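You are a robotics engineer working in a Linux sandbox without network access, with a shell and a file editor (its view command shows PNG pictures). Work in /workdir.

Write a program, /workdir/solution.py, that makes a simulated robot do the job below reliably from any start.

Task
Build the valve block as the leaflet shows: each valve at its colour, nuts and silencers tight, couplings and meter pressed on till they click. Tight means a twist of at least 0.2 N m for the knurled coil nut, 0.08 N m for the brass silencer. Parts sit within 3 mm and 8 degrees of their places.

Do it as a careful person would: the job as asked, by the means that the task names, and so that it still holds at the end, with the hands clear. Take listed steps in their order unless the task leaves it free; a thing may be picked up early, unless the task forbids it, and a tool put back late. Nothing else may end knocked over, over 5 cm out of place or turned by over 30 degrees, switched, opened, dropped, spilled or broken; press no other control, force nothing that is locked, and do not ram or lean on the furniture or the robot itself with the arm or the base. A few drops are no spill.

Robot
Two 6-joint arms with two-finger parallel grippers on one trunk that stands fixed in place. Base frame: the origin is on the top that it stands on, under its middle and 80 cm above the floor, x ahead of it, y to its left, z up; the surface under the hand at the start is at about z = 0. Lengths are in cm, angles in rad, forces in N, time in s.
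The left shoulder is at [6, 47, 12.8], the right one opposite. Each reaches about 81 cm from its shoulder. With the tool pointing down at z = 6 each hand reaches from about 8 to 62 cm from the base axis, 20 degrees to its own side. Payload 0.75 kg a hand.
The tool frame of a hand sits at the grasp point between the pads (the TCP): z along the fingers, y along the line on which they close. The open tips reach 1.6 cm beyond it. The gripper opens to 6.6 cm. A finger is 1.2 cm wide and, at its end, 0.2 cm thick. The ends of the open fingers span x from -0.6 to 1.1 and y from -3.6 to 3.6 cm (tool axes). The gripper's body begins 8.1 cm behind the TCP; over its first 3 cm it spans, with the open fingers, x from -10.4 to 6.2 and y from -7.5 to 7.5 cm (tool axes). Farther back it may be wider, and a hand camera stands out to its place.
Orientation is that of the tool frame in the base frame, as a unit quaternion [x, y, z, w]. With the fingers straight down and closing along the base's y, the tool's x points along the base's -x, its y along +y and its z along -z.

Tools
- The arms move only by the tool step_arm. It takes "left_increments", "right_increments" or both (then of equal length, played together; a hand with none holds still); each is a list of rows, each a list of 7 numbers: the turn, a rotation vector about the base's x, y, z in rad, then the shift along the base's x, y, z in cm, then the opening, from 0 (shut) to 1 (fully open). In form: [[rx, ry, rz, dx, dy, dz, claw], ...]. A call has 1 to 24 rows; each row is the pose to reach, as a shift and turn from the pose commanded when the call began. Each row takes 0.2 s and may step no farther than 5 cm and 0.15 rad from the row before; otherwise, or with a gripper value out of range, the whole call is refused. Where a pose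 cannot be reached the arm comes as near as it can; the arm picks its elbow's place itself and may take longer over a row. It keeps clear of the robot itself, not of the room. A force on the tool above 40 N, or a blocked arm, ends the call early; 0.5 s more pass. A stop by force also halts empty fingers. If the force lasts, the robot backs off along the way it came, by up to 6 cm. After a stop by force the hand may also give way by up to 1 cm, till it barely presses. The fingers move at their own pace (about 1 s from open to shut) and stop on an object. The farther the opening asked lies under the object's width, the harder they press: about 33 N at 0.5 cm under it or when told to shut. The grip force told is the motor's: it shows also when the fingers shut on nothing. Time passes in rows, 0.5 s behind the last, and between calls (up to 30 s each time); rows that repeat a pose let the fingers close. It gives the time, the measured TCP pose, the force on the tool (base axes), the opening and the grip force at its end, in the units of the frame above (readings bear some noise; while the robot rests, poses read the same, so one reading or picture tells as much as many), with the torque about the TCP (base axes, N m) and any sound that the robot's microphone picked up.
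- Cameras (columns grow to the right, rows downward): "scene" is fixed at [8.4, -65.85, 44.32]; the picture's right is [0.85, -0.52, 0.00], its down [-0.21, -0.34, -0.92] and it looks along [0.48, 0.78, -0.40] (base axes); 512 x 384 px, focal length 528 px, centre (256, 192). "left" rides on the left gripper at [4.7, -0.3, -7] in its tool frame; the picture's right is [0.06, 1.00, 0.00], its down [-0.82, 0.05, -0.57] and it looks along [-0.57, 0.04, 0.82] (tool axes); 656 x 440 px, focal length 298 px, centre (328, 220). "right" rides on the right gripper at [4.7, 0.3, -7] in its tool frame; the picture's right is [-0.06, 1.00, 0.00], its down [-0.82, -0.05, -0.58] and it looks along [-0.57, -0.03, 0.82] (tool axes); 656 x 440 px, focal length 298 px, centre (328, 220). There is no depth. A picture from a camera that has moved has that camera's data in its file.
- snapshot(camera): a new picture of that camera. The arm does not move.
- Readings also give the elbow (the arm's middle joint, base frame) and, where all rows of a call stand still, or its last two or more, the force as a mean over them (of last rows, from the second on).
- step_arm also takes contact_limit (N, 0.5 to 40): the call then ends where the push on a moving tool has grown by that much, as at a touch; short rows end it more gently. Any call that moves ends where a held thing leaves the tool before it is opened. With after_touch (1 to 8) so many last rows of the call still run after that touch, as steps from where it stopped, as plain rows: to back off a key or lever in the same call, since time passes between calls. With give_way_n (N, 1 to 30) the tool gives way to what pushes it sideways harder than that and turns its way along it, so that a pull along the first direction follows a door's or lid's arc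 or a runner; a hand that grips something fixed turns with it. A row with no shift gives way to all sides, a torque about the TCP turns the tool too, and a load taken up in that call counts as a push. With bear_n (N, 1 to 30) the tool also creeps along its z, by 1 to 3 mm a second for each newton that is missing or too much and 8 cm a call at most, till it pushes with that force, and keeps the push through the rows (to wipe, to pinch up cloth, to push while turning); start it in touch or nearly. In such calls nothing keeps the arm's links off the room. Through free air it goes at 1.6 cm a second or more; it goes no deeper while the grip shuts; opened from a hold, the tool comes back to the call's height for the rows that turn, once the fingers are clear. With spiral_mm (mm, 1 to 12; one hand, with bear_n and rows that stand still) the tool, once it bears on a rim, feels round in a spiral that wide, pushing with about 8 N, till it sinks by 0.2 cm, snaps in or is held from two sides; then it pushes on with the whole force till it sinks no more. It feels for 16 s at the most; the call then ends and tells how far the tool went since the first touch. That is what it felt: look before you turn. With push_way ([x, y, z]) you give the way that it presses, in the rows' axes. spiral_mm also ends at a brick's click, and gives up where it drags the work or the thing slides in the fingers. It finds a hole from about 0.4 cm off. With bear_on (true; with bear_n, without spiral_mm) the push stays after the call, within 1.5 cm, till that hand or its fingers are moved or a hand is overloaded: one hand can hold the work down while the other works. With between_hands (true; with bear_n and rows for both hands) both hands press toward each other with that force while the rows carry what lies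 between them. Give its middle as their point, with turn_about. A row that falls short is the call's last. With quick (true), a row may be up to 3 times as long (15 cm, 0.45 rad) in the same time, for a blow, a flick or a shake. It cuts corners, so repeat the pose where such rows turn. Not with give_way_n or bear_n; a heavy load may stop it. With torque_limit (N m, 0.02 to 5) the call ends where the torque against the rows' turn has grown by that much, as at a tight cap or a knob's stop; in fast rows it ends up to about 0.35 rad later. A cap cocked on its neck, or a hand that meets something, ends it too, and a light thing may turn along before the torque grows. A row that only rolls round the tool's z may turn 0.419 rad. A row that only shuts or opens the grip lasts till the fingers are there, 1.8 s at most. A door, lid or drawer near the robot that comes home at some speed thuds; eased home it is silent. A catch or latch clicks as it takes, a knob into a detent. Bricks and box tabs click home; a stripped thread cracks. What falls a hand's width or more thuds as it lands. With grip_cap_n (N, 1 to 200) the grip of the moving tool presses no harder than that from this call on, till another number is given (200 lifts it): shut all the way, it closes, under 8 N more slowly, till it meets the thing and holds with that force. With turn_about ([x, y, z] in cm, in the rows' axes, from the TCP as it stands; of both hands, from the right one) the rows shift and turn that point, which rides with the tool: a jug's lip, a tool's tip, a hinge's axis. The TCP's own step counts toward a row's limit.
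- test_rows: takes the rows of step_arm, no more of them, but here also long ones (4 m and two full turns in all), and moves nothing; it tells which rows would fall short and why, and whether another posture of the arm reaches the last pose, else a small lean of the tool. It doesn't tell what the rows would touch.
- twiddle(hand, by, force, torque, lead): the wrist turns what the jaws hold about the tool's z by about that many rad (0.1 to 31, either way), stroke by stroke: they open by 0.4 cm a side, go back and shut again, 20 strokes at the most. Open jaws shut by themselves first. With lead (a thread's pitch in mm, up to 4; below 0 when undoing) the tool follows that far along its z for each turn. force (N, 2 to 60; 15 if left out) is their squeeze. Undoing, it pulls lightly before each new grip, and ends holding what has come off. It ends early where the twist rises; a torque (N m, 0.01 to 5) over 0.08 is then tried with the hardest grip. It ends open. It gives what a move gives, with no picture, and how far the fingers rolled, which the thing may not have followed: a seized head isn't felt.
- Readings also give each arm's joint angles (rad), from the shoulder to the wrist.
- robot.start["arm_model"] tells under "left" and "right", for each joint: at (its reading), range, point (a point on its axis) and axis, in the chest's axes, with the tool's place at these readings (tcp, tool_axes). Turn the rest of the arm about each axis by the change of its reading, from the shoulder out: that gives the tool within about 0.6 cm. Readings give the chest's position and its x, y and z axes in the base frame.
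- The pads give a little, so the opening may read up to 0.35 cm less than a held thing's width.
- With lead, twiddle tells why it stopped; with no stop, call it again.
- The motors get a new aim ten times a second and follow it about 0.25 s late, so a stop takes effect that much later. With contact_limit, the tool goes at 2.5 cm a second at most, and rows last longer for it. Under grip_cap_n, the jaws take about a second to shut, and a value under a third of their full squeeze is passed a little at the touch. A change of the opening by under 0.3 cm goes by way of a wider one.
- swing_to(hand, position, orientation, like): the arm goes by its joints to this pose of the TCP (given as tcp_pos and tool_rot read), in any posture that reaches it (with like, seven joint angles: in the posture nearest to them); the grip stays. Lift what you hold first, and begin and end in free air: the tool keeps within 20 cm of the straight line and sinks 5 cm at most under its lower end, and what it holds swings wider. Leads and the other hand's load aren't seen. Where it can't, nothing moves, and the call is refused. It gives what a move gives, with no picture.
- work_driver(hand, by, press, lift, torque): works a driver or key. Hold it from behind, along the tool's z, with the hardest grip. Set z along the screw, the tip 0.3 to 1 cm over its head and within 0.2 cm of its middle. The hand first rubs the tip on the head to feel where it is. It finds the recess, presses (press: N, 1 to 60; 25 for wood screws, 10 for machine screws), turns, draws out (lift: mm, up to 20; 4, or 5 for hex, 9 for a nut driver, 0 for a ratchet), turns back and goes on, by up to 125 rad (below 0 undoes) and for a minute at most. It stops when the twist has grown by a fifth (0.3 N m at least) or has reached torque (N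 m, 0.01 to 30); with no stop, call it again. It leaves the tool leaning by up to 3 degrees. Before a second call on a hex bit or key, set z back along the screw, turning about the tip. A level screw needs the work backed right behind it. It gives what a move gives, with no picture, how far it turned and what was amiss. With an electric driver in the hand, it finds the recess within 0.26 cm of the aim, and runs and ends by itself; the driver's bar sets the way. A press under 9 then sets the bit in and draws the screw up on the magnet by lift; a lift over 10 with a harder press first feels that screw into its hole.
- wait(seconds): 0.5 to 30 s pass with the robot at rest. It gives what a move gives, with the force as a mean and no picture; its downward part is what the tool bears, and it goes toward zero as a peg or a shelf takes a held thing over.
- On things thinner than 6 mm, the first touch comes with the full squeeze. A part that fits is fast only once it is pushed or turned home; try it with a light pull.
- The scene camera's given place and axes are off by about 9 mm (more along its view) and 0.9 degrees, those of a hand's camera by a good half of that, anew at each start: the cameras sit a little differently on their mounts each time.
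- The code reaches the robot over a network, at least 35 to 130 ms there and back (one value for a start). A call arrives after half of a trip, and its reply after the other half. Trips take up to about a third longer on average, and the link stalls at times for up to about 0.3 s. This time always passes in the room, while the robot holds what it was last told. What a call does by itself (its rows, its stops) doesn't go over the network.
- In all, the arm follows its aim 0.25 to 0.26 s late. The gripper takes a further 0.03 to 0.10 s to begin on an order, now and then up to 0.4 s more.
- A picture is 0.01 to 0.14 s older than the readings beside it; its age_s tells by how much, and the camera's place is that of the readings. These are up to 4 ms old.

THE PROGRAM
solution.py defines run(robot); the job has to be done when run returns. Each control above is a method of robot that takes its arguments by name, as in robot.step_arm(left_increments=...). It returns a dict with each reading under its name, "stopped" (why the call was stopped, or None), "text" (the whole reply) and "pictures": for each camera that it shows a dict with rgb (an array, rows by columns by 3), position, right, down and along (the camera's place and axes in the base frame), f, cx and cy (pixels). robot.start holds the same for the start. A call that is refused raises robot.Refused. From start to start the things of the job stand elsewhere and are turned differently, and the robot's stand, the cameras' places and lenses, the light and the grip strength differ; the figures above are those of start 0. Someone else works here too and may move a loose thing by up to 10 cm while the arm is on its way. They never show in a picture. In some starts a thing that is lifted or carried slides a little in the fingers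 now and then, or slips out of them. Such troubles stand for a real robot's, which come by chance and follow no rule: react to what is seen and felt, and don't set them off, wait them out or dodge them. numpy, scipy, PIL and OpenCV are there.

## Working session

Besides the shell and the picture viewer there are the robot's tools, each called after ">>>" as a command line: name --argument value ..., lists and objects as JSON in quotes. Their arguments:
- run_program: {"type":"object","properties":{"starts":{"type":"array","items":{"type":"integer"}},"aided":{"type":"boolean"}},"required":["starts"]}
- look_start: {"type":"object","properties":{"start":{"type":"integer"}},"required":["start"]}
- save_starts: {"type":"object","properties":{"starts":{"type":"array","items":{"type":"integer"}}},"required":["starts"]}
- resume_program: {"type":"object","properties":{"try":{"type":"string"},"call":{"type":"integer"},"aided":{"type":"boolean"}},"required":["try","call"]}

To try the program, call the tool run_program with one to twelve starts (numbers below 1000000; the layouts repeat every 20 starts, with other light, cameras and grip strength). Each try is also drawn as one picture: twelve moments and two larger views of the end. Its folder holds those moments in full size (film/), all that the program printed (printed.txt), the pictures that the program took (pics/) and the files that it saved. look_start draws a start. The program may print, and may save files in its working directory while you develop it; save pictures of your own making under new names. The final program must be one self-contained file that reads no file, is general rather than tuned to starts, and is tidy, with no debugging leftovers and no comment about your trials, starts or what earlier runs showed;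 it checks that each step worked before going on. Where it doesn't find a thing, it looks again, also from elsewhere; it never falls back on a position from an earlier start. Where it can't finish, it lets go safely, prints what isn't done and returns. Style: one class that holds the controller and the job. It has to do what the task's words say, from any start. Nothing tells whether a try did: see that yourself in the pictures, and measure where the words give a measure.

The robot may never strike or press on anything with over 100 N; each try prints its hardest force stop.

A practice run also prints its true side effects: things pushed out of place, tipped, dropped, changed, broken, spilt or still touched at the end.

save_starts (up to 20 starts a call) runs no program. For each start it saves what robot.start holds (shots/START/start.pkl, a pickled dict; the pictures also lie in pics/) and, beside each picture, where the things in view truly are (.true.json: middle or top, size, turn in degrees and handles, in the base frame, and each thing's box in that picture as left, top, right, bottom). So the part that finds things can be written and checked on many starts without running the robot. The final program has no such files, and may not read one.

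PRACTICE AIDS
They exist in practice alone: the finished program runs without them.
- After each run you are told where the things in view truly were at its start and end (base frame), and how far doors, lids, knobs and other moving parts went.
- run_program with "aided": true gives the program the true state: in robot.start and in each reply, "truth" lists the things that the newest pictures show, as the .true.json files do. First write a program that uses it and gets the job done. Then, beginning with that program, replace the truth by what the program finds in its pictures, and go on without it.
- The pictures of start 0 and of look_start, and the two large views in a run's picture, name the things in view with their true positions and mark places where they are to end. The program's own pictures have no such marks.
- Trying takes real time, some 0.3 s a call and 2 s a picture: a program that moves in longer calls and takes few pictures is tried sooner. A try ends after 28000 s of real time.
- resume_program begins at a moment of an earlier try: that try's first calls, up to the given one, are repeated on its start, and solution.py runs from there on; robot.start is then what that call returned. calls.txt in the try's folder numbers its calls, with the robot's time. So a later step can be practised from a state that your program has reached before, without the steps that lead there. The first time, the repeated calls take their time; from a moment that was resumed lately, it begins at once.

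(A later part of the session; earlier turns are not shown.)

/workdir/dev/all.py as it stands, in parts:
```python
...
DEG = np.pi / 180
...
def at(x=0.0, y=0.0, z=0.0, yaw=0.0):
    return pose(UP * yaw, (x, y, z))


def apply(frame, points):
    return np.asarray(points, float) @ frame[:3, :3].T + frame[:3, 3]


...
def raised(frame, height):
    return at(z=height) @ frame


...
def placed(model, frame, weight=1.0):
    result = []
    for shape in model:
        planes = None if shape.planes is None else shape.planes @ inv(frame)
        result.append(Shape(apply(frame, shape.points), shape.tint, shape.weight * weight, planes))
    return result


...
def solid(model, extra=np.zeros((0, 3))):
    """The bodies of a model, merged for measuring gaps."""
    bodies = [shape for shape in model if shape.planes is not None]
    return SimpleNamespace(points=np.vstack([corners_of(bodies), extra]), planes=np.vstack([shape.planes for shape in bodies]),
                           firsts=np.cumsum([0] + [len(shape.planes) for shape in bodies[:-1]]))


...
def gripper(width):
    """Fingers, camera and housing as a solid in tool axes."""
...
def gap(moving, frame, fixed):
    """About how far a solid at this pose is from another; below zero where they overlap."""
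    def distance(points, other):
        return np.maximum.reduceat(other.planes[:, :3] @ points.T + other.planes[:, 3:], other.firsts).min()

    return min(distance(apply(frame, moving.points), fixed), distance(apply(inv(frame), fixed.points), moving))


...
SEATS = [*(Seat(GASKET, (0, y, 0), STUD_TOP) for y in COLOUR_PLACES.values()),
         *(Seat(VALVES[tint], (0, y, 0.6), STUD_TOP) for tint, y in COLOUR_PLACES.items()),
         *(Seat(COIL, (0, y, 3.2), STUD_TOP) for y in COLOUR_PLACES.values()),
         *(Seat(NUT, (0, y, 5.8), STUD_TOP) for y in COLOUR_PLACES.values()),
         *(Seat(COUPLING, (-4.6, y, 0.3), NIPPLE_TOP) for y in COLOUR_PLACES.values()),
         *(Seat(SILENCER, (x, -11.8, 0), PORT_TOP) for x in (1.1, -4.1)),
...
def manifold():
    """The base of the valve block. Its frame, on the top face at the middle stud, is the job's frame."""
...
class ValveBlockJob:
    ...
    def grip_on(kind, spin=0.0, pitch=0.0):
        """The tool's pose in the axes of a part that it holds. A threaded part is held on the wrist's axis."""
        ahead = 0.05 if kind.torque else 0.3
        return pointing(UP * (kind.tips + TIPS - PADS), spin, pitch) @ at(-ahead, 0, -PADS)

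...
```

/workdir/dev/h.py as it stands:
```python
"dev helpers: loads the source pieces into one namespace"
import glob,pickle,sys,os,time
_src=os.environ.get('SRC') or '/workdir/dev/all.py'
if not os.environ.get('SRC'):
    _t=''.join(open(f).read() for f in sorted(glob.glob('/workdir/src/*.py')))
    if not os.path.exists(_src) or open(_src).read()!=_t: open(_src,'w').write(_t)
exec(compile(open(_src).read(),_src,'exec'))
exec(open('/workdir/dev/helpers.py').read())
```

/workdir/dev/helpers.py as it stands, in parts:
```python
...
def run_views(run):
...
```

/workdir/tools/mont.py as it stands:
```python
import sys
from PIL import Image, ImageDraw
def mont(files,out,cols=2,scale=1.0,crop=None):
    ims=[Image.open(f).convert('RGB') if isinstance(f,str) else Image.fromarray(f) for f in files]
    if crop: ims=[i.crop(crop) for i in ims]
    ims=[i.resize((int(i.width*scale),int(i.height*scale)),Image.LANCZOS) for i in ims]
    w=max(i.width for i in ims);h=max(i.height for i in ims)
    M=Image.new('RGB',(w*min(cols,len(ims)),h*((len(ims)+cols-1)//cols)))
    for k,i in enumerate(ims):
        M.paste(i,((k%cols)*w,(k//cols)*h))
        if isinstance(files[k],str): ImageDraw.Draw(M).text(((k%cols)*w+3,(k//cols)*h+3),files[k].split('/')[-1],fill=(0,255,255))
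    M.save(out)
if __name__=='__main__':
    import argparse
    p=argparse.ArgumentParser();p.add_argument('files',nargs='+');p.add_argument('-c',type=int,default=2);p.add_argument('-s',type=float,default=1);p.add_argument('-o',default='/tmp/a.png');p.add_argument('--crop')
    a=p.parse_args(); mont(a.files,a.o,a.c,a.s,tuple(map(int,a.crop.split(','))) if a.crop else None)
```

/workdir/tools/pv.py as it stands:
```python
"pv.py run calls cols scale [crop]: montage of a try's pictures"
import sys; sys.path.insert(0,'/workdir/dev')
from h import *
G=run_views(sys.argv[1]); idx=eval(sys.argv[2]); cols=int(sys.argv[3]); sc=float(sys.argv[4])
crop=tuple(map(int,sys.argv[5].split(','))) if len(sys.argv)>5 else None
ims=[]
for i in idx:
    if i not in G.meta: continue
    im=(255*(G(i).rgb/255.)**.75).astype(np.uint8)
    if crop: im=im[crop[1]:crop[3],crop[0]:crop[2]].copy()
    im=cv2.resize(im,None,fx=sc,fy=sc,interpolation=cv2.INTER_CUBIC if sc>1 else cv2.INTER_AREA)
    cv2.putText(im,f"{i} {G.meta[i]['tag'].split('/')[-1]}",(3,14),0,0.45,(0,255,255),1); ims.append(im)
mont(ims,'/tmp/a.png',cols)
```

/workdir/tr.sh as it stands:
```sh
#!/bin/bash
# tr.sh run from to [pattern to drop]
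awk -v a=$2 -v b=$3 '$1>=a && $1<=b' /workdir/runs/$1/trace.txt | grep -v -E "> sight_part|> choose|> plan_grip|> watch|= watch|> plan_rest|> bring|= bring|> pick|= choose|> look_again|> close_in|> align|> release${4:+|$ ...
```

```bash
cd /workdir; ls runs/017_start204 | head -30; for r in 206 211 216 201 202 210; do echo == $r; grep -E "screw_home|tighten|torque_limit|step . 5  <|close_in \{" runs/017_start$r/trace.txt | awk '/screw_home.*silencer/{f=1} /= screw_home|! screw_home/{if(f)print; f=0} f' | sed -E "s/ +/ /g; s/\['stops.*//; s/; the commanded.*//; s/\(the readings.*//" | cut -c1-170 | head -50; done
```

```text
c15.pkl
c16.pkl
calls.txt
film
film.png
pics
printed.txt
solution.py
trace.txt
views.pkl
== 206
 122 174.5 > screw_home right silencer@(1.1, -11.8, 0)
 123 177.3 step r 8 {'torque_limit': 0.084} <0.97 -11.72 3.24 y-122 t1.4> F [-3.0, -3.2, -4.1] Mz 0.07 w 1.4 q6 2.86/2.85 
 134 190.5 = close_in {kind=silencer pose=<0.06 0.00 2.69 y172 t0.0> width=1.40} 
 135 196.7 step r 20 {'torque_limit': 0.084} <0.98 -11.79 2.97 y-123 t1.0> F [-4.3, -4.2, -0.3] Mz 0.03 w 1.4 q6 2.86/2.85 
 144 207.8 = close_in {kind=silencer pose=<0.05 -0.00 2.65 y-162 t0.0> width=1.44} 
 145 214.6 step r 19 {'torque_limit': 0.084} <1.03 -11.78 2.83 y-123 t0.8> F [-2.6, -2.1, 0.1] Mz 0.05 w 1.4 q6 2.86/2.85 
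 153 224.1 = close_in {kind=silencer pose=<0.09 0.00 2.82 y176 t0.0> width=1.40} 
 154 231.5 step r 24 {'torque_limit': 0.084} <1.06 -11.86 2.77 y-67 t2.4> F [-1.5, -2.6, -0.6] Mz 0.04 w 1.4 q6 1.88/1.87 
 155 233.5 step r 5 {'torque_limit': 0.084} <1.00 -11.92 2.81 y-103 t1.5> F [0.2, 0.4, 1.4] Mz -0.12 w 1.4 q6 2.51/2.51 stopped in row 4 (right hand): the torque grew by 
 155 233.5 > tighten right 0.08
 156 235.1 step r 5 <0.99 -11.90 2.80 y-104 t1.7> F [3.0, 3.7, 2.5] Mz 0.17 w 1.4 q6 2.53/2.57 
 156 235.1 = tighten False 
 168 247.3 = close_in {kind=silencer pose=<-0.02 0.00 2.58 y172 t0.0> width=1.40} 
 169 248.3 step r 24 {'torque_limit': 0.084} <1.13 -11.70 2.72 y-158 t0.4> F [-0.1, 1.2, 2.1] Mz -0.16 w 1.4 q6 -2.82/-2.82 stopped in row 2 (right hand): the torque grew
 169 248.3 > tighten right 0.08
 170 249.8 step r 5 <1.14 -11.69 2.73 y-159 t0.4> F [-0.6, -0.9, 1.1] Mz 0.16 w 1.4 q6 -2.80/-2.76 
 170 249.8 = tighten False 
 171 256.4 step r 24 {'torque_limit': 0.084} <1.37 -12.35 2.94 y-66 t1.5> F [1.1, -2.3, 9.9] Mz 0.24 w 1.37 q6 1.82/1.88 
 172 258.0 step r 5 {'torque_limit': 0.084} <1.07 -11.78 2.92 y-121 t0.9> F [-0.8, -1.4, 7.9] Mz 0.21 w 1.37 q6 2.80/2.85 
 181 269.3 = close_in {kind=silencer pose=<-0.08 0.00 2.76 y174 t0.0> width=1.40} 
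 182 270.3 step r 24 {'torque_limit': 0.084} <0.94 -11.72 2.74 y-159 t0.1> F [-0.6, 0.1, 2.6] Mz -0.16 w 1.44 q6 -2.81/-2.81 stopped in row 2 (right hand): the torque gre
 182 270.3 > tighten right 0.08
 183 271.9 step r 5 <0.95 -11.71 2.75 y-160 t0.1> F [0.2, -1.2, 0.6] Mz 0.16 w 1.44 q6 -2.79/-2.75 
 183 271.9 = tighten False 
 184 278.4 step r 24 {'torque_limit': 0.084} <1.15 -12.22 2.94 y-75 t1.2> F [-1.7, -3.8, 10.1] Mz 0.14 w 1.4 q6 1.99/2.05 
 185 280.6 step r 4 {'torque_limit': 0.084} <1.04 -11.64 2.93 y-120 t0.5> F [3.7, 2.7, 7.4] Mz 0.22 w 1.37 q6 2.79/2.85 
 193 291.0 = close_in {kind=silencer pose=<0.11 0.00 2.67 y175 t0.0> width=1.40} 
 194 291.9 step r 24 {'torque_limit': 0.084} <0.93 -11.70 2.70 y-157 t0.3> F [1.4, 0.9, 2.4] Mz -0.15 w 1.44 q6 -2.84/-2.84 stopped in row 2 (right hand): the torque grew
 194 291.9 > tighten right 0.08
 195 293.5 step r 5 <0.94 -11.69 2.71 y-158 t0.3> F [3.5, 2.9, 2.4] Mz 0.2 w 1.44 q6 -2.81/-2.78 
 195 293.5 = tighten False 
 196 302.0 step r 24 {'torque_limit': 0.084} <1.16 -12.33 2.96 y-65 t1.0> F [1.2, -3.6, 11.0] Mz 0.32 w 1.37 q6 1.81/1.88 
 197 303.6 step r 5 {'torque_limit': 0.084} <0.86 -11.79 2.92 y-121 t0.8> F [1.1, 0.4, 6.5] Mz 0.19 w 1.37 q6 2.80/2.85 
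 204 314.1 = close_in {kind=silencer pose=<-0.11 0.00 2.65 y171 t0.0> width=1.40} 
 205 315.1 step r 24 {'torque_limit': 0.084} <0.99 -11.62 2.70 y-158 t0.3> F [1.1, 1.3, 3.2] Mz -0.15 w 1.44 q6 -2.82/-2.82 stopped in row 2 (right hand): the torque grew
 205 315.1 > tighten right 0.08
 206 316.6 step r 5 <1.00 -11.62 2.71 y-159 t0.3> F [-1.1, -1.1, 0.4] Mz 0.22 w 1.44 q6 -2.79/-2.76 
 206 316.6 = tighten False 
 207 323.2 step r 24 {'torque_limit': 0.084} <1.13 -12.21 2.92 y-65 t0.7> F [1.8, -2.0, 7.9] Mz 0.25 w 1.37 q6 1.83/1.88 
 208 324.8 step r 5 {'torque_limit': 0.084} <0.92 -11.68 2.90 y-120 t0.3> F [-0.6, -1.6, 5.2] Mz 0.2 w 1.37 q6 2.80/2.85 
 216 335.4 = close_in {kind=silencer pose=<-0.03 -0.00 2.69 y175 t0.0> width=1.40} 
 217 336.3 step r 24 {'torque_limit': 0.084} <0.86 -11.64 2.71 y-158 t0.1> F [-0.1, 0.3, 3.0] Mz -0.11 w 1.44 q6 -2.82/-2.82 stopped in row 2 (right hand): the torque gre
 217 336.3 > tighten right 0.08
 218 337.9 step r 5 <0.87 -11.63 2.73 y-159 t0.2> F [-3.1, -3.5, 0.9] Mz 0.15 w 1.44 q6 -2.80/-2.76 
 219 339.4 step r 5 <0.90 -11.61 2.72 y-162 t0.3> F [-1.5, -0.5, 0.5] Mz 0.17 w 1.44 q6 -2.74/-2.70 
 219 339.4 = tighten True 
 219 339.4 = screw_home True [2.5s]
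== 211
 179 278.0 > screw_home right silencer@(1.1, -11.8, 0)
 180 281.5 step r 7 {'torque_limit': 0.084} <1.01 -11.80 3.05 y-104 t1.1> F [6.1, 10.0, 8.2] Mz 0.0 w 1.43 q6 2.85/2.85 
 190 292.9 = close_in {kind=silencer pose=<0.03 0.00 2.68 y-128 t0.0> width=1.48} 
 191 299.0 step r 19 {'torque_limit': 0.084} <0.95 -11.94 2.87 y-102 t0.8> F [2.0, 2.5, 11.2] Mz 0.07 w 1.45 q6 2.84/2.85 
 202 310.2 = close_in {kind=silencer pose=<0.04 0.00 2.56 y177 t0.0> width=1.78} 
 203 318.9 step r 24 {'torque_limit': 0.084} <0.88 -11.95 2.68 y-46 t0.7> F [-1.2, -2.3, 0.0] Mz 0.09 w 1.56 q6 1.86/1.87 
 204 320.5 step r 5 {'torque_limit': 0.084} <0.91 -11.84 2.66 y-103 t0.9> F [0.1, 0.1, 1.5] Mz 0.02 w 1.56 q6 2.84/2.85 
 214 331.9 = close_in {kind=silencer pose=<0.08 0.00 2.67 y178 t0.0> width=1.43} 
 215 337.3 step r 24 {'torque_limit': 0.084} <0.41 -12.32 2.85 y-46 t0.5> F [-2.8, -1.7, -0.7] Mz 0.04 w 1.41 q6 1.87/1.87 
 216 338.9 step r 5 {'torque_limit': 0.084} <0.44 -12.23 2.83 y-103 t0.8> F [1.6, 3.2, 2.0] Mz 0.01 w 1.41 q6 2.85/2.85 
 224 348.3 ! screw_home Setback("it isn't between the fingers")
 236 368.1 > screw_home right silencer@(1.1, -11.8, 0)
 237 369.8 step r 9 {'torque_limit': 0.084} <1.04 -11.77 2.78 y-40 t0.3> F [-0.7, 0.7, 1.9] Mz -0.16 w 1.43 q6 1.77/1.77 stopped in row 5 (right hand): the torque grew by
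 237 369.8 > tighten right 0.08
 238 371.4 step r 5 <1.05 -11.77 2.78 y-42 t0.2> F [1.4, 0.7, 2.7] Mz 0.09 w 1.43 q6 1.81/1.83 
 239 373.0 step r 5 <1.05 -11.76 2.80 y-45 t0.2> F [0.0, 0.0, 1.9] Mz 0.2 w 1.41 q6 1.85/1.89 
 239 373.0 = tighten True 
 239 373.0 = screw_home True 
== 216
 188 277.4 > screw_home right silencer@(-4.1, -11.8, 0)
 189 280.9 step r 7 {'torque_limit': 0.084} <-4.38 -11.73 3.06 y-105 t5.6> F [3.4, 4.0, 1.7] Mz 0.07 w 1.37 q6 2.86/2.85 
 203 294.4 = close_in {kind=silencer pose=<-0.10 0.00 2.65 y-124 t0.0> width=1.41} 
 204 299.4 step r 20 {'torque_limit': 0.084} <-4.69 -11.96 2.95 y-108 t0.3> F [-1.2, 0.0, -3.7] Mz 0.01 w 1.41 q6 2.86/2.85 
 217 313.0 = close_in {kind=silencer pose=<-0.06 0.00 2.63 y-158 t0.0> width=1.41} 
 218 319.8 step r 19 {'torque_limit': 0.084} <-5.05 -11.93 2.85 y-108 t0.2> F [-1.8, -3.0, -4.3] Mz 0.01 w 1.41 q6 2.86/2.85 
 227 330.7 ! screw_home Setback("it isn't between the fingers")
 236 348.5 > screw_home right silencer@(-4.1, -11.8, 0)
 237 351.1 step r 10 {'torque_limit': 0.084} <-4.10 -11.84 2.85 y-106 t0.4> F [-1.8, -3.5, 1.5] Mz 0.05 w 1.41 q6 2.86/2.85 
 245 360.9 = close_in {kind=silencer pose=<0.06 0.00 2.71 y-150 t0.0> width=1.44} 
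 246 367.3 step r 24 {'torque_limit': 0.084} <-4.09 -11.83 2.63 y6 t0.7> F [-1.8, -1.8, 0.3] Mz -0.16 w 1.41 q6 0.91/0.91 stopped in row 20 (right hand): the torque grew 
 246 367.3 > tighten right 0.08
 247 368.9 step r 5 <-4.09 -11.83 2.63 y5 t0.7> F [0.8, 0.3, 1.0] Mz 0.17 w 1.41 q6 0.93/0.97 
 247 368.9 = tighten False 
 248 371.5 step r 10 {'torque_limit': 0.084} <-4.15 -11.99 2.80 y-102 t1.7> F [-3.1, -3.7, 1.4] Mz 0.21 w 1.37 q6 2.82/2.85 
 257 382.1 = close_in {kind=silencer pose=<0.07 0.00 2.79 y-175 t0.0> width=1.41} 
 258 383.1 step r 24 {'torque_limit': 0.084} <-4.23 -11.94 2.72 y-142 t0.2> F [-2.0, -3.1, 0.8] Mz -0.16 w 1.41 q6 -2.79/-2.79 stopped in row 2 (right hand): the torque g
 258 383.1 > tighten right 0.08
 259 384.6 step r 5 <-4.22 -11.93 2.72 y-143 t0.1> F [-1.3, -1.3, 0.0] Mz 0.1 w 1.41 q6 -2.77/-2.73 
 260 386.3 step r 5 <-4.22 -11.92 2.73 y-146 t0.2> F [-0.7, -0.8, 0.2] Mz 0.16 w 1.41 q6 -2.71/-2.67 
 260 386.3 = tighten True 
 260 386.3 = screw_home True 
== 201
== 202
== 210
```

```bash
cd /workdir; sed -n 108,114p runs/017_start204/calls.txt | cut -c1-400; echo; sed -n 133,140p runs/017_start204/calls.txt | cut -c1-300; echo; sed -n 154,157p runs/017_start206/calls.txt | cut -c1-400; python tools/pv.py 017_start204 "[107,132,150]" 3 2 180,80,480,330; cp /tmp/a.png /tmp/b.png; python tools/pv.py 017_start206 "[152,167,180]" 3 2 180,80,480,330; python -c "
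import cv2,numpy as np
a=cv2.imread('/tmp/b.png');b=cv2.imread('/tmp/a.png');w=min(a.shape[1],b.shape[1]);cv2.imwrite('/tmp/a.png',np.vstack([a[:,:w],b[:,:w]]))"
```

```text
108 170.1 s step_arm
109 177.0 s step_arm
110 179.9 s step_arm
111 181.5 s step_arm
112 183.0 s step_arm
113 184.6 s step_arm
114 185.6 s step_arm

133 203.2 s step_arm
134 204.9 s step_arm
135 206.5 s step_arm
136 208.1 s step_arm
137 209.7 s step_arm
138 211.2 s step_arm
139 221.8 s step_arm
140 222.6 s step_arm

154 231.5 s step_arm
155 233.5 s step_arm
156 235.1 s step_arm
157 236.9 s step_arm
```

View /tmp/a.png

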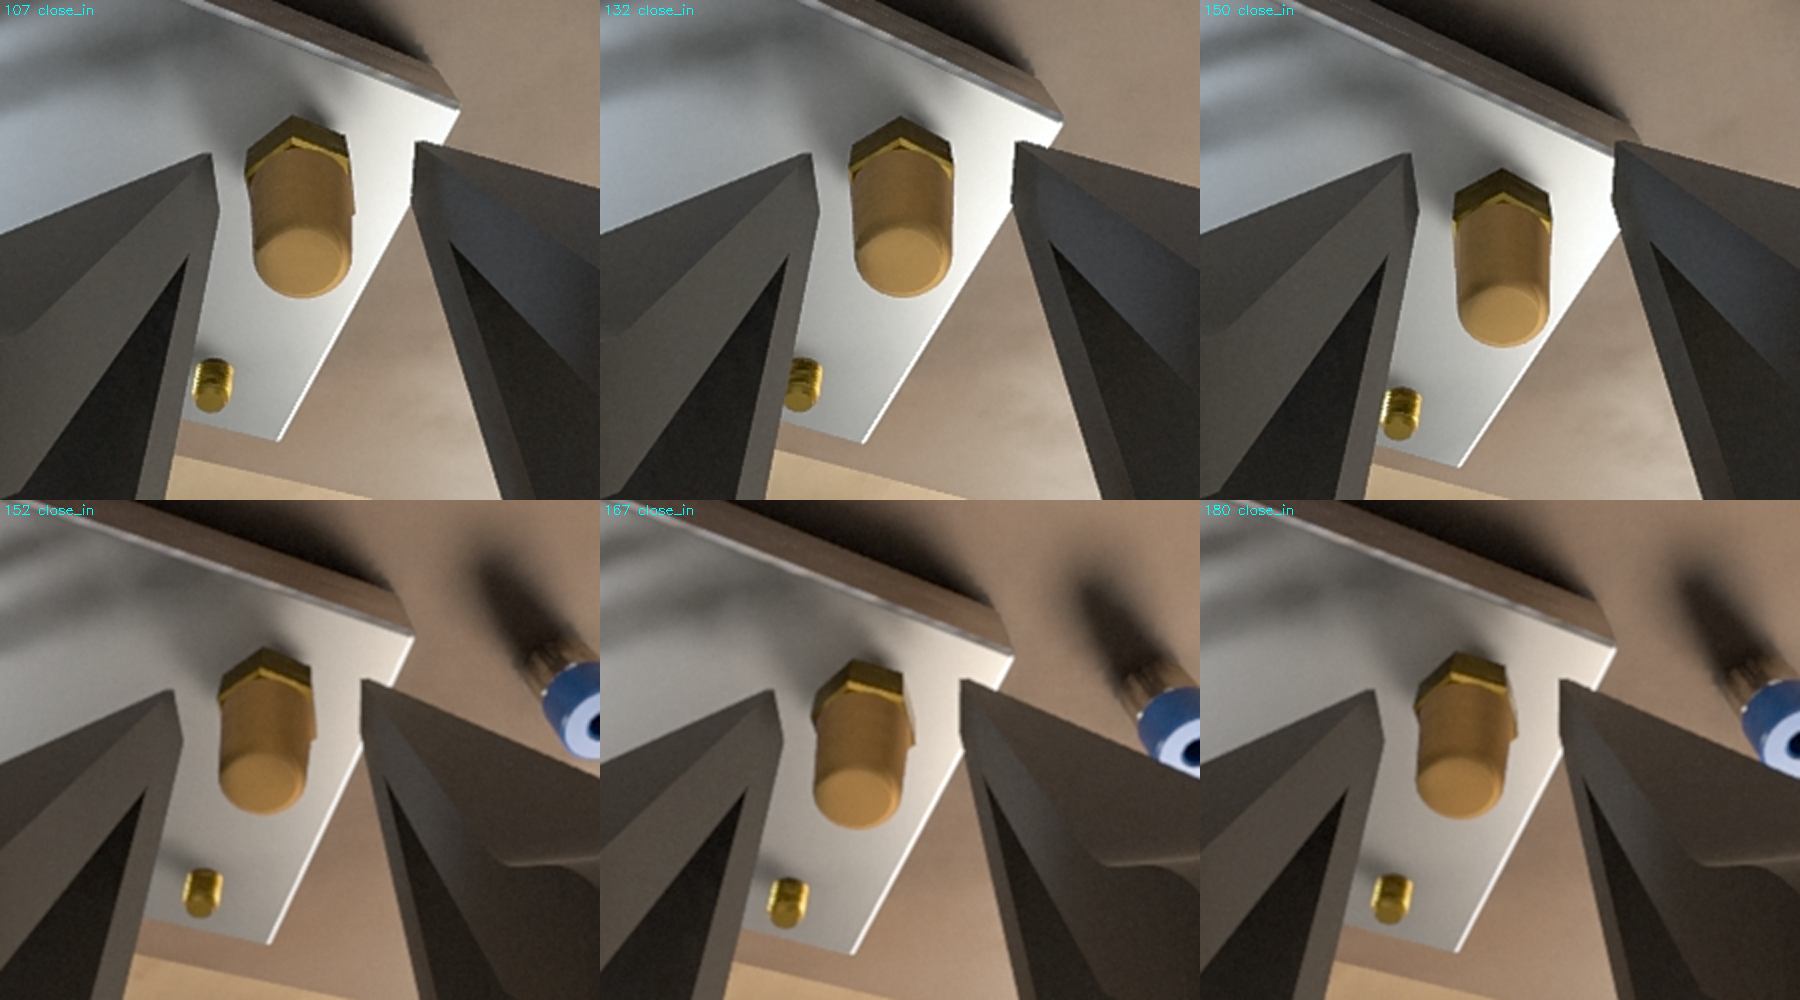

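```bash
cd /workdir; ./tr.sh 017_start204 258 345 "sight_part" | sed -E "s/\['stops.*//" | grep -v "step . [0-9]* <.* w 6.[56]" | cut -c1-170 | head -70; ./tr.sh 017_start203 108 125 | cut -c1-170
```

```text
 258 387.3 ! look_again Setback('it is no longer where it was seen')
 258 387.3 ! pick Setback('it is no longer where it was seen')
 258 387.3 ! bring Setback('it is no longer where it was seen')
 258 387.3 PRINT silencer: it is no longer where it was seen
 258 387.3 > let_go silencer@(1.1, -11.8, 0) False
 260 390.6 > return_to silencer@(1.1, -11.8, 0)
 260 390.6 > park left
 262 397.0 step r 7 <0.92 -12.19 10.73 y-0 t0.4> F [-6.6, -5.0, -1.5] Mz 0.04 w 3.0 q6 0.72/0.73 
 262 397.0 > inspect right silencer@(1.1, -11.8, 0)
 263 397.0 note inspect 0.07 <1.10 -11.80 -0.14 y40 t0.0>
 263 397.0 > search silencer
 275 406.9 > park right
 288 419.5 > take_stock (view265, view267, view269, view271, view273, view275, ..12)
 288 419.5 stock meter <5.72 18.24 -2.20 y0 t0.0> 0.77 -2.2
 288 419.5 stock silencer <0.59 -25.89 -2.20 y26 t0.0> 0.65 -2.2
 302 439.4 > park left
 317 455.2 > take_stock (view265, view267, view269, view271, view273, view275, ..26)
 317 455.2 stock meter <5.72 18.24 -2.20 y0 t0.0> 0.77 -2.2
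 317 455.2 stock silencer <0.18 -12.25 0.00 y22 t0.0> 0.67 0
 317 455.2 stock silencer <0.59 -25.89 -2.20 y26 t0.0> 0.65 -2.2
 317 455.2 = plan_grip {cost=0.21 hand=right grip=<0.05 0.01 2.75 y15 t0.0> direct=True width=1.60 opening=3.60} 
 318 460.9 step r 14 <-0.17 -12.47 8.15 y37 t1.2> F [0.6, 0.6, 2.7] Mz 0.02 w 3.6 q6 0.10/0.10 
 319 460.9 = plan_grip {cost=0.24 hand=right grip=<0.05 0.01 2.75 y15 t0.0> direct=True width=1.60 opening=3.60} 
 320 462.5 step r 3 <0.27 -12.29 5.16 y39 t0.4> F [0.7, 0.6, 5.0] Mz 0.03 w 3.6 q6 0.05/0.04 
 321 463.9 step r 4 <0.28 -12.23 2.59 y40 t0.3> F [0.0, 0.0, 4.0] Mz 0.03 w 3.6 q6 0.04/0.03 
 322 464.7 step r 1 <0.14 -12.26 2.47 y40 t0.3> F [-6.8, -5.0, -0.7] Mz 0.01 w 3.6 q6 0.04/0.03 
 323 465.5 step r 1 <0.18 -12.21 2.58 y40 t0.3> F [2.8, 2.9, -4.6] Mz -0.06 w 3.6 q6 0.04/0.03 
 324 466.2 step r 1 <0.19 -12.21 2.60 y40 t0.3> F [2.2, 1.9, -5.3] Mz 0.02 w 3.6 q6 0.04/0.04 
 325 467.0 step r 1 <0.16 -12.24 2.65 y40 t0.4> F [-0.5, 1.0, -5.1] Mz 0.03 w 3.6 q6 0.04/0.04 
 326 467.0 note close 0.72 <0.19 -12.23 0.00 y23 t0.7>
 327 468.3 step r 1 <0.20 -12.28 2.78 y39 t0.4> F [0.0, -0.1, -3.2] Mz -0.1 w 1.41 q6 0.04/0.04 
 327 468.3 = close_in {kind=silencer pose=<-0.09 0.00 2.62 y16 t0.0> width=1.41} 
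 328 470.1 step r 6 <0.11 -12.23 6.98 y40 t0.6> F [1.4, 0.7, -5.3] Mz -0.03 w 0.0 q6 0.04/0.04 
 328 470.1 ! pick Setback('it slipped out of the fingers')
 328 470.1 ! bring Setback('it slipped out of the fingers')
 328 470.1 PRINT silencer: it slipped out of the fingers
 328 470.1 > let_go silencer@(1.1, -11.8, 0) False
 329 471.6 step r 3 <0.22 -12.15 7.37 y40 t0.1> F [-0.7, 1.1, -5.0] Mz -0.01 w 1.5 q6 0.04/0.04 
 330 473.8 step r 8 <0.34 -12.05 12.92 y40 t0.2> F [2.1, 1.1, -4.0] Mz -0.02 w 1.5 q6 0.03/0.04 
 330 473.8 > return_to silencer@(1.1, -11.8, 0)
 331 475.8 step r 7 <1.40 -11.54 10.65 y-0 t0.8> F [-0.6, -1.2, 1.6] Mz 0.01 w 3.0 q6 0.71/0.73 
 331 475.8 > inspect right silencer@(1.1, -11.8, 0)
 332 475.8 note inspect 0.68 <1.10 -11.80 0.11 y21 t0.0>
 332 475.8 = inspect <1.10 -11.80 0.11 y21 t0.0> 
 333 477.4 step r 4 <1.21 -11.99 4.66 y-0 t0.3> F [1.1, 0.4, 3.6] Mz -0.02 w 3.0 q6 0.73/0.75 
 333 477.4 > regrip right silencer@(1.1, -11.8, 0) <1.10 -11.80 0.11 y21 t0.0> -0.00
 334 478.6 step r 3 <1.14 -11.87 2.92 y0 t0.2> F [0.7, 0.7, 3.8] Mz 0.01 w 3.0 q6 0.73/0.75 
 335 478.6 note close 0.64 <1.02 -11.81 0.11 y26 t0.6>
 336 479.7 step r 1 <1.14 -11.81 2.81 y-0 t0.2> F [2.0, 1.1, 4.6] Mz 0.04 w 1.41 q6 0.74/0.75 
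 336 479.7 = close_in {kind=silencer pose=<0.11 -0.00 2.78 y-26 t0.0> width=1.41} 
 336 479.7 = return_to right 
 336 479.7 > screw_home right silencer@(1.1, -11.8, 0)
 337 480.7 step r 11 {'torque_limit': 0.084} <1.07 -11.83 2.81 y-4 t0.1> F [-1.3, -0.9, 2.4] Mz -0.07 w 1.41 q6 0.82/0.82 row 3 : the torque grew by the amount asked
 337 480.7 > tighten right 0.08
 338 482.2 step r 5 <1.07 -11.83 2.81 y-6 t0.1> F [-0.7, 0.0, 1.4] Mz 0.16 w 1.41 q6 0.84/0.88 
 338 482.2 = tighten False 
 339 484.8 step r 10 {'torque_limit': 0.084} <0.93 -11.78 3.06 y-119 t2.2> F [-6.2, -6.2, 2.2] Mz 0.11 w 1.38 q6 2.84/2.85 
 339 484.8 > wind_back right silencer@(1.1, -11.8, 0) 0.01
 340 485.8 step r 1 <0.92 -11.78 3.01 y-120 t2.3> F [-2.7, -3.1, 0.9] Mz 0.04 w 2.97 q6 2.86/2.85 
 341 487.6 step r 6 <0.95 -11.78 4.79 y-120 t3.2> F [0.5, 0.5, -6.3] Mz 0.03 w 2.97 q6 2.86/2.85 
 342 490.9 step r 14 <1.07 -11.74 5.73 y-154 t2.5> F [-6.3, -5.0, -1.6] Mz -0.03 w 2.97 q6 -2.84/-2.85 
 342 490.9 > regrip right silencer@(1.1, -11.8, 0) <1.10 -11.80 0.01 y0 t0.0> -2.69
 343 491.9 step r 2 <1.36 -11.51 4.87 y-154 t0.5> F [8.2, 7.0, -0.4] Mz -0.01 w 2.97 q6 -2.85/-2.86 
 344 492.7 step r 1 <1.13 -11.78 4.57 y-154 t0.2> F [7.7, 7.0, -0.3] Mz 0.07 w 2.97 q6 -2.85/-2.86 
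 345 493.9 step r 3 <0.96 -11.99 2.81 y-154 t0.3> F [1.5, 1.3, 4.1] Mz 0.05 w 2.97 q6 -2.86/-2.86 
 108 162.9 step l 8 <0.18 -5.77 7.17 y1 t3.1> F [0.9, -0.7, -4.6] Mz 0.03 w 4.59 q6 0.96/0.96 
 108 162.9 > inspect left red valve@(0, -6.0, 0.6)
 109 162.9 note inspect 0.83 <0.00 -6.00 0.66 y1 t0.1>
 109 162.9 = inspect <0.00 -6.00 0.66 y1 t0.1> 
 109 162.9 = fill True [2.0s]
 109 162.9 PRINT red valve fitted
 109 162.9 > fill coil@(0, -6.0, 3.2)
 109 162.9 CHECKPOINT c7 109
 109 162.9 = plan_grip {cost=4.95 hand=left grip=<-0.40 -0.10 2.41 y15 t40.0> direct=False width=3.00 opening=5.00} 
 110 167.0 step l 15 <14.36 22.71 6.86 y-0 t24.3> F [1.6, -0.7, 3.5] Mz -0.03 w 5.0 q6 0.26/0.26 
 112 169.6 step l 9 <7.66 22.41 18.76 y0 t10.0> F [9.7, -3.8, 4.4] Mz 0.02 w 6.59 q6 0.41/0.41 
 113 169.6 = sight_part {pose=<10.17 16.52 -0.16 y2 t66.6> score=0.72 count=48.00 level=-1.50 merit=0.47} 
 113 169.6 = plan_grip {cost=5.33 hand=left grip=<-0.57 0.01 2.32 y-1 t50.0> direct=False width=3.00 opening=5.00} 
 114 172.6 step l 8 <13.50 16.79 6.38 y1 t16.5> F [2.0, -0.7, 3.8] Mz -0.04 w 5.0 q6 0.41/0.41 
 116 175.0 step l 8 <7.83 16.59 18.49 y0 t9.7> F [8.8, -5.8, 3.8] Mz 0.01 w 6.59 q6 0.54/0.55 
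 118 178.2 step l 12 <9.44 19.72 18.14 y-60 t9.5> F [-9.0, 3.4, -5.3] Mz 0.08 w 6.59 q6 -0.69/-0.69 
 119 178.2 = sight_part {pose=<12.00 22.24 -0.36 y96 t50.9> score=0.42 count=57.90 level=-1.50 merit=0.17} 
 119 178.2 ! look_again Setback('it is no longer where it was seen')
 119 178.2 ! pick Setback('it is no longer where it was seen')
 119 178.2 ! bring Setback('it is no longer where it was seen')
 119 178.2 PRINT coil: it is no longer where it was seen
 119 178.2 > let_go coil@(0, -6.0, 3.2) False
 120 180.5 step l 3 <9.46 19.70 18.17 y-60 t9.5> F [-8.3, 2.1, -3.7] Mz 0.05 w 6.59 q6 -0.69/-0.69 
 121 182.8 step l 8 <9.47 19.66 23.41 y-60 t9.3> F [-9.0, 3.2, -7.1] Mz 0.0 w 6.59 q6 -0.67/-0.66 
 121 182.8 > return_to coil@(0, -6.0, 3.2)
 122 186.4 step l 15 <0.08 -6.03 10.05 y-0 t0.8> F [-5.8, 7.9, -0.9] Mz -0.01 w 4.4 q6 0.97/0.97 
 122 186.4 > inspect left coil@(0, -6.0, 3.2)
 123 186.4 note inspect 0.13 <-0.00 -6.00 2.98 y0 t0.0>
 123 186.4 = plan_grip {cost=0.17 hand=left grip=<0.29 -0.08 2.45 y-15 t0.0> direct=True width=3.00 opening=5.00} 
 124 190.0 step l 12 <18.91 11.91 4.70 y-11 t0.3> F [4.1, -1.2, 2.9] Mz 0.01 w 5.0 q6 0.28/0.28 
 125 190.0 = sight_part {pose=<18.28 12.06 -3.09 y0 t1.3> score=0.91 count=121.60 level=-3.10 merit=0.87} 
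 125 190.0 = plan_grip {cost=0.20 hand=left grip=<0.29 -0.08 2.45 y-15 t0.0> direct=True width=3.00 opening=5.00} 
```

```bash
cd /workdir; cat dev/helpers.py | head -80; cat > /tmp/t2.py <<'E'
exec(open('/workdir/dev/h.py').read())
np.set_printoptions(precision=2,suppress=True,linewidth=200)
J=ValveBlockJob
for idx in (9,10,11,12,13,14,15,16,17):
    seat=SEATS[idx]
    scene=manifold()+[s for o in SEATS[:idx] for s in placed(o.kind.model,at(*o.place))]
    around=solid([s for s in scene if norm((s.points.mean(0)-seat.place)[:2])>2 and s is not scene[0]])
    print(seat.kind.name,seat.place)
    for w,up in ((seat.kind.width-0.15,0),(seat.kind.width+0.8,0),(seat.kind.width+1.4,0),(seat.kind.width+1.4,2.2)):
        print('  w %.1f up %.1f'%(w,up),np.array([gap(gripper(round(w,2)),raised(at(*seat.place)@J.grip_on(seat.kind,y*DEG),up),around) for y in range(-180,180,20)]))
E
python /tmp/t2.py
```

```text
sys.path.insert(0,'/workdir/tools')
from mont import mont
np.set_printoptions(precision=2,suppress=True,linewidth=200)
def draw(view,frame,edges,sc=2,im=None,gamma=.7):
    if im is None: im=cv2.resize((255*(np.clip(view.image,0,255)/255.)**gamma).astype(np.uint8),None,fx=sc,fy=sc,interpolation=cv2.INTER_CUBIC)
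    for u,e,w in zip(project(view,apply(frame,edges.points)),edges.miss,edges.sharp):
        cv2.circle(im,(int((u[0]+.5)*sc),int((u[1]+.5)*sc)),1,(0,255,0) if abs(e)<.9 and w>.3 else (255,0,255) if w>.3 else (0,120,255),-1)
    return im
def load(run): return pickle.load(open(f'/workdir/runs/{run}/log.pkl','rb'))
def views(run):
    D=load(run); V=[]
    for d in D['views']:
        v=SimpleNamespace(**d); v.image=v.image.astype(np.float32); v.hidden=silhouette(v,fingers(v.width),inv(v.eye),4); V.append(v)
    return D,V
NAMES={'valve gasket':GASKET,'solenoid coil':COIL,'knurled coil nut':NUT,'outlet coupling':COUPLING,'brass silencer':SILENCER,**{k.name:k for k in VALVES.values()}}
KINDS={k.name:k for k in [*NAMES.values(),METER]}
def wviews(run):
    D,V=views(run); H={}
    for hand in('left','right'):
        G=np.vstack([colours_at(v,np.array([[x,y,0] for x in(-5.5,-3.5,-1.5,2.4) for y in(-9,-3,3,9)])) for v in V[:20] if v.hand==hand]); G=G[G.max(1)<235]
        H[hand]=SimpleNamespace(name=hand,white=np.median(G/G.mean(1,keepdims=True),0))
    for v in V: v.hand=H[v.hand]
    T={}
    for v in V:
        for t in v.truth or []:
            if not any(k[0]==t['name'] and norm(np.array(k[1])-t['centre'])<.8 for k in T): T[t['name'],tuple(t['centre'])]=t
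    D['truth']=list(T.values())
    for t in D['truth']: t['c']=apply(D['base'],t['centre']); t['kind']=NAMES.get(t['name'],METER if 'meter' in t['name'] else None)
    return D,V
RUNS=sorted(r.split('/')[-1] for r in glob.glob('/workdir/runs/015_*'))
def run_views(run):
    "the views of a dev try, by call number"
    from PIL import Image
    d=f'/workdir/runs/{run}'; L=pickle.load(open(d+'/views.pkl','rb'))['views']
    calls=[int(l.split()[0]) for l in open(d+'/calls.txt') if 'snapshot' in l]
    files=sorted((f for f in glob.glob(d+'/pics/*.png') if int(f.split('/')[-1].split('_')[0])>0),key=lambda f:int(f.split('/')[-1].split('_')[0]))
    F=dict(zip(calls[::-1],files[::-1])); M={m['n']:m for m in L}
    def get(n):
        v=SimpleNamespace(**M[n]); v.rgb=np.array(Image.open(F[n]).convert('RGB')); v.image=cv2.GaussianBlur(v.rgb.astype(np.float32),(0,0),.7)
        v.hand=SimpleNamespace(name=v.hand,white=v.white,camera=v.eye); v.hidden=silhouette(v,fingers(v.width),inv(v.eye),4); return v
    get.meta=M; return get
nut (0, 6.0, 5.8)
  w 2.5 up 0.0 [2.47 2.51 2.7  3.02 3.43 3.43 3.02 2.7  2.51 2.47 2.22 2.25 2.69 3.03 3.03 2.69 2.25 2.22]
  w 3.4 up 0.0 [2.   2.09 2.64 2.88 3.43 3.43 2.88 2.64 2.09 2.   1.97 1.97 2.61 3.11 3.11 2.61 1.97 1.97]
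  w 4.0 up 0.0 [1.97 1.97 2.49 2.83 3.43 3.43 2.83 2.49 1.97 1.97 1.83 1.97 2.58 3.16 3.16 2.58 1.97 1.83]
  w 4.0 up 2.2 [2.7  2.7  2.95 3.43 4.1  4.1  3.43 2.95 2.7  2.7  2.7  2.7  2.96 3.5  3.5  2.96 2.7  2.7 ]
nut (0, -6.0, 5.8)
  w 2.5 up 0.0 [2.47 2.22 2.25 2.69 3.03 3.03 2.69 2.25 2.22 2.47 2.51 2.7  3.02 3.43 3.43 3.02 2.7  2.51]
  w 3.4 up 0.0 [2.   1.97 1.97 2.61 3.11 3.11 2.61 1.97 1.97 2.   2.09 2.64 2.88 3.43 3.43 2.88 2.64 2.09]
  w 4.0 up 0.0 [1.97 1.83 1.97 2.58 3.16 3.16 2.58 1.97 1.83 1.97 1.97 2.49 2.83 3.43 3.43 2.83 2.49 1.97]
  w 4.0 up 2.2 [2.7  2.7  2.7  2.96 3.5  3.5  2.96 2.7  2.7  2.7  2.7  2.95 3.43 4.1  4.1  3.43 2.95 2.7 ]
nut (0, 0.0, 5.8)
  w 2.5 up 0.0 [2.03 1.96 1.96 2.5  2.9  2.9  2.5  1.96 1.96 2.03 1.96 1.96 2.5  2.9  2.9  2.5  1.96 1.96]
  w 3.4 up 0.0 [1.89 1.61 1.84 2.46 2.98 2.98 2.46 1.84 1.61 1.89 1.61 1.84 2.46 2.98 2.98 2.46 1.84 1.61]
  w 4.0 up 0.0 [1.59 1.32 1.68 2.41 3.06 3.06 2.41 1.68 1.32 1.59 1.32 1.68 2.41 3.06 3.06 2.41 1.68 1.32]
  w 4.0 up 2.2 [2.24 2.03 2.27 2.79 3.43 3.43 2.79 2.27 2.03 2.24 2.03 2.27 2.79 3.43 3.43 2.79 2.27 2.03]
coupling (-4.6, 6.0, 0.3)
  w 1.4 up 0.0 [ 0.8   0.42 -0.14 -0.38 -0.28 -0.26  0.05  0.21  0.35  0.75  0.35  0.21  0.05 -0.26 -0.28 -0.38 -0.14  0.42]
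  w 2.4 up 0.0 [ 0.95  0.39 -0.14 -0.6  -0.68 -0.68 -0.22  0.16  0.35  0.75  0.35  0.16 -0.22 -0.68 -0.68 -0.6  -0.14  0.39]
  w 3.0 up 0.0 [ 0.95  0.41 -0.14 -0.68 -0.68 -0.68 -0.38 -0.01  0.37  0.65  0.37 -0.01 -0.38 -0.68 -0.68 -0.68 -0.14  0.41]
  w 3.0 up 2.2 [ 1.76  1.23  0.81 -0.06 -0.07 -0.06  0.34  0.68  1.05  1.56  1.05  0.68  0.34 -0.06 -0.07 -0.06  0.81  1.23]
coupling (-4.6, -6.0, 0.3)
  w 1.4 up 0.0 [ 0.8   0.42 -0.14 -0.38 -0.28 -0.26  0.05  0.21  0.35  0.75  0.35  0.21  0.05 -0.26 -0.28 -0.38 -0.14  0.42]
  w 2.4 up 0.0 [ 0.95  0.39 -0.14 -0.6  -0.68 -0.68 -0.22  0.16  0.35  0.75  0.35  0.16 -0.22 -0.68 -0.68 -0.6  -0.14  0.39]
  w 3.0 up 0.0 [ 0.95  0.41 -0.14 -0.68 -0.68 -0.68 -0.38 -0.01  0.37  0.65  0.37 -0.01 -0.38 -0.68 -0.68 -0.68 -0.14  0.41]
  w 3.0 up 2.2 [ 1.76  1.23  0.81 -0.06 -0.07 -0.06  0.34  0.68  1.05  1.56  1.05  0.68  0.34 -0.06 -0.07 -0.06  0.81  1.23]
coupling (-4.6, 0.0, 0.3)
  w 1.4 up 0.0 [ 0.8   0.42 -0.14 -0.38 -0.28 -0.26  0.05  0.21  0.35  0.75  0.35  0.21  0.05 -0.26 -0.28 -0.38 -0.14  0.42]
  w 2.4 up 0.0 [ 0.95  0.39 -0.14 -0.6  -0.68 -0.68 -0.22  0.16  0.35  0.75  0.35  0.16 -0.22 -0.68 -0.68 -0.6  -0.14  0.39]
  w 3.0 up 0.0 [ 0.95  0.41 -0.14 -0.68 -0.68 -0.68 -0.38 -0.01  0.37  0.65  0.37 -0.01 -0.38 -0.68 -0.68 -0.68 -0.14  0.41]
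  w 3.0 up 2.2 [ 1.76  1.23  0.81 -0.06 -0.07 -0.06  0.34  0.68  1.05  1.56  1.05  0.68  0.34 -0.06 -0.07 -0.06  0.81  1.23]
silencer (1.1, -11.8, 0)
  w 1.5 up 0.0 [0.22 0.35 0.25 0.29 0.96 0.98 0.96 0.39 0.18 0.35 0.23 0.11 0.75 1.58 1.96 1.64 0.84 0.11]
  w 2.4 up 0.0 [ 0.15  0.31 -0.2   0.29  0.96  0.98  0.96  0.39 -0.21  0.31  0.16  0.11  0.75  1.58  1.96  1.63  0.84  0.11]
  w 3.0 up 0.0 [ 0.14  0.13 -0.29  0.29  0.96  0.98  0.96  0.39 -0.28  0.1   0.14  0.11  0.75  1.58  1.99  1.64  0.84  0.11]
  w 3.0 up 2.2 [0.92 1.   0.62 1.36 1.99 2.28 1.99 1.47 0.65 0.94 0.92 1.31 1.77 2.05 2.17 2.05 1.78 1.34]
silencer (-4.1, -11.8, 0)
  w 1.5 up 0.0 [0.68 0.99 0.96 0.94 1.   0.92 0.85 1.47 1.25 0.68 1.9  2.59 2.52 2.34 1.27 0.85 1.47 1.25]
  w 2.4 up 0.0 [0.54 0.99 0.96 0.94 1.   0.82 0.5  1.   0.78 0.5  1.9  2.52 2.43 1.96 1.27 0.39 1.   0.78]
  w 3.0 up 0.0 [0.4  0.99 0.96 0.94 1.   0.8  0.48 0.7  0.48 0.42 1.9  2.39 2.28 1.79 1.27 0.16 0.7  0.48]
  w 3.0 up 2.2 [1.6  1.99 2.5  2.27 2.41 1.88 1.42 1.88 1.83 2.15 2.13 2.85 2.74 2.52 2.14 2.05 1.8  1.58]
meter (-1.5, 11.8, 0.3)
  w 3.8 up 0.0 [0.07 0.23 0.61 0.85 1.38 2.01 1.8  0.9  0.84 0.19 0.23 0.14 0.72 1.42 1.52 1.51 1.23 0.48]
  w 4.8 up 0.0 [-0.33 -0.21  0.35  0.83  1.41  2.09  1.8   0.9   0.72 -0.11 -0.21 -0.09  0.86  1.42  1.52  1.51  1.05  0.47]
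  w 5.3 up 0.0 [-0.52 -0.48  0.18  0.67  1.47  2.21  1.8   0.9   0.55 -0.38 -0.48 -0.24  0.86  1.47  1.52  1.51  0.97  0.43]
  w 5.3 up 2.2 [0.31 0.43 0.76 1.38 2.11 2.88 2.56 1.61 1.23 0.44 0.43 0.42 1.51 2.35 3.08 2.55 1.75 0.86]
```

```bash
cd /workdir; cat > /tmp/t3.py <<'E'
exec(open('/workdir/dev/h.py').read())
V=run_views('016_start0')
print([(n,m['tag'].split('/')[-1][:6],m['hand'][0]) for n,m in V.meta.items() if n>400][:200])
for n in (470,520,600,700):
    k=min(V.meta,key=lambda k:abs(k-n)); m=V.meta[k]
    print(k,[(t['name'],apply(m['base'],t['centre']).round(1).tolist(),t['tilt']) for t in m['truth'] or [] if 'nut' in t['name']])
E
python /tmp/t3.py
```

```text
[(414, 'close_', 'l'), (420, 'close_', 'l'), (434, 'close_', 'l'), (441, 'close_', 'l'), (443, 'close_', 'l'), (450, 'close_', 'l'), (455, 'inspec', 'l'), (457, 'search', 'l'), (459, 'search', 'l'), (461, 'search', 'l'), (463, 'search', 'l'), (465, 'search', 'l'), (467, 'search', 'l'), (470, 'search', 'r'), (472, 'search', 'r'), (474, 'search', 'r'), (476, 'search', 'r'), (478, 'search', 'r'), (480, 'search', 'r'), (482, 'search', 'r'), (484, 'search', 'r'), (486, 'search', 'r'), (488, 'search', 'r'), (490, 'search', 'r'), (492, 'search', 'r'), (494, 'search', 'r'), (497, 'search', 'l'), (499, 'search', 'l'), (501, 'search', 'l'), (503, 'search', 'l'), (505, 'search', 'l'), (507, 'search', 'l'), (509, 'search', 'l'), (512, 'look_a', 'r'), (515, 'close_', 'r'), (519, 'watch', 'r'), (525, 'search', 'r'), (527, 'search', 'r'), (529, 'search', 'r'), (531, 'search', 'r'), (533, 'search', 'r'), (535, 'search', 'r'), (538, 'search', 'l'), (540, 'search', 'l'), (542, 'search', 'l'), (544, 'search', 'l'), (546, 'search', 'l'), (548, 'search', 'l'), (550, 'search', 'l'), (552, 'search', 'l'), (554, 'search',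 'l'), (556, 'search', 'l'), (558, 'search', 'l'), (560, 'search', 'l'), (562, 'search', 'l'), (565, 'search', 'r'), (567, 'search', 'r'), (569, 'search', 'r'), (571, 'search', 'r'), (573, 'search', 'r'), (575, 'search', 'r'), (577, 'search', 'r'), (580, 'look_a', 'l'), (587, 'close_', 'l'), (591, 'watch', 'l'), (596, 'watch', 'l'), (598, 'watch', 'l'), (614, 'close_', 'l'), (620, 'close_', 'l'), (625, 'close_', 'l'), (632, 'close_', 'l'), (637, 'inspec', 'l'), (639, 'search', 'l'), (641, 'search', 'l'), (643, 'search', 'l'), (645, 'search', 'l'), (647, 'search', 'l'), (649, 'search', 'l'), (652, 'search', 'r'), (654, 'search', 'r'), (656, 'search', 'r'), (658, 'search', 'r'), (660, 'search', 'r'), (662, 'search', 'r'), (664, 'search', 'r'), (666, 'search', 'r'), (668, 'search', 'r'), (670, 'search', 'r'), (672, 'search', 'r'), (674, 'search', 'r'), (676, 'search', 'r'), (679, 'search', 'l'), (681, 'search', 'l'), (683, 'search', 'l'), (685, 'search', 'l'), (687, 'search', 'l'), (689, 'search', 'l'), (691, 'search', 'l'), (694, 'look_a', 'r'), (699, 'close_', 'r'), (703, 'watch', 'r'), (709, 'search', 'r'), (711, 'search', 'r'), (713, 'search', 'r'), (715, 'search', 'r'), (717, 'search', 'r'), (719, 'search', 'r'), (722, 'search', 'l'), (724, 'search', 'l'), (726, 'search', 'l'), (728, 'search', 'l'), (730, 'search', 'l'), (732, 'search', 'l'), (734, 'search', 'l'), (736, 'search', 'l'), (738, 'search', 'l'), (740, 'search', 'l'), (742, 'search', 'l'), (744, 'search', 'l'), (746, 'search', 'l'), (749, 'search', 'r'), (751, 'search', 'r'), (753, 'search', 'r'), (755, 'search', 'r'), (757, 'search', 'r'), (759, 'search', 'r'), (761, 'search', 'r'), (763, 'look_a', 'r'), (766, 'look_a', 'l'), (769, 'close_', 'l'), (773, 'watch', 'l'), (779, 'watch', 'l'), (783, 'watch', 'l'),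 (785, 'watch', 'l'), (802, 'close_', 'l'), (811, 'close_', 'l'), (813, 'close_', 'l'), (820, 'close_', 'l'), (825, 'inspec', 'l'), (827, 'search', 'l'), (829, 'search', 'l'), (831, 'search', 'l'), (833, 'search', 'l'), (835, 'search', 'l'), (837, 'search', 'l'), (840, 'search', 'r'), (842, 'search', 'r'), (844, 'search', 'r'), (846, 'search', 'r'), (848, 'search', 'r'), (850, 'search', 'r'), (852, 'search', 'r'), (854, 'search', 'r'), (856, 'search', 'r'), (858, 'search', 'r'), (860, 'search', 'r'), (862, 'search', 'r'), (864, 'search', 'r'), (867, 'search', 'l'), (869, 'search', 'l'), (871, 'search', 'l'), (873, 'search', 'l'), (875, 'search', 'l'), (877, 'search', 'l'), (879, 'search', 'l'), (883, 'inspec', 'l'), (885, 'search', 'l'), (887, 'search', 'l'), (889, 'search', 'l'), (891, 'search', 'l'), (893, 'search', 'l'), (895, 'search', 'l'), (898, 'search', 'r'), (900, 'search', 'r'), (902, 'search', 'r'), (904, 'search', 'r'), (906, 'search', 'r'), (908, 'search', 'r'), (910, 'search', 'r'), (912, 'search', 'r'), (914, 'search', 'r'), (916, 'search', 'r'), (918, 'search', 'r'), (920, 'search', 'r'), (922, 'search', 'r'), (925, 'search', 'l'), (927, 'search', 'l'), (929, 'search', 'l'), (931, 'search', 'l'), (933, 'search', 'l'), (935, 'search', 'l'), (937, 'search', 'l'), (941, 'inspec', 'l'), (943, 'search', 'l'), (945, 'search', 'l'), (947, 'search', 'l'), (949, 'search', 'l'), (951, 'search', 'l'), (953, 'search', 'l'), (956, 'search', 'r')]
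470 [('knurled coil nut', [-1.5, 2.8, 0.5], 180), ('knurled coil nut', [16.7, -22.0, -2.6], 0), ('knurled coil nut', [17.0, -26.7, -2.6], 0)]
519 [('knurled coil nut', [-1.5, 2.8, 0.5], 180), ('knurled coil nut', [-6.7, -6.4, 6.8], 1), ('knurled coil nut', [17.0, -26.7, -2.6], 0)]
598 [('knurled coil nut', [-1.5, 2.7, 0.5], 180), ('knurled coil nut', [-0.3, 5.7, 7.1], 0), ('knurled coil nut', [17.1, -26.7, -2.6], 0)]
699 [('knurled coil nut', [-1.6, 2.8, 0.5], 180), ('knurled coil nut', [-3.2, 12.3, 0.5], 0), ('knurled coil nut', [17.0, -26.9, -2.6], 0)]
```

```bash
cd /workdir; python tools/pv.py 016_start0 "[645,647,649,658,660,662]" 3 0.95 0,0,656,440
```

```text
(no output)
```

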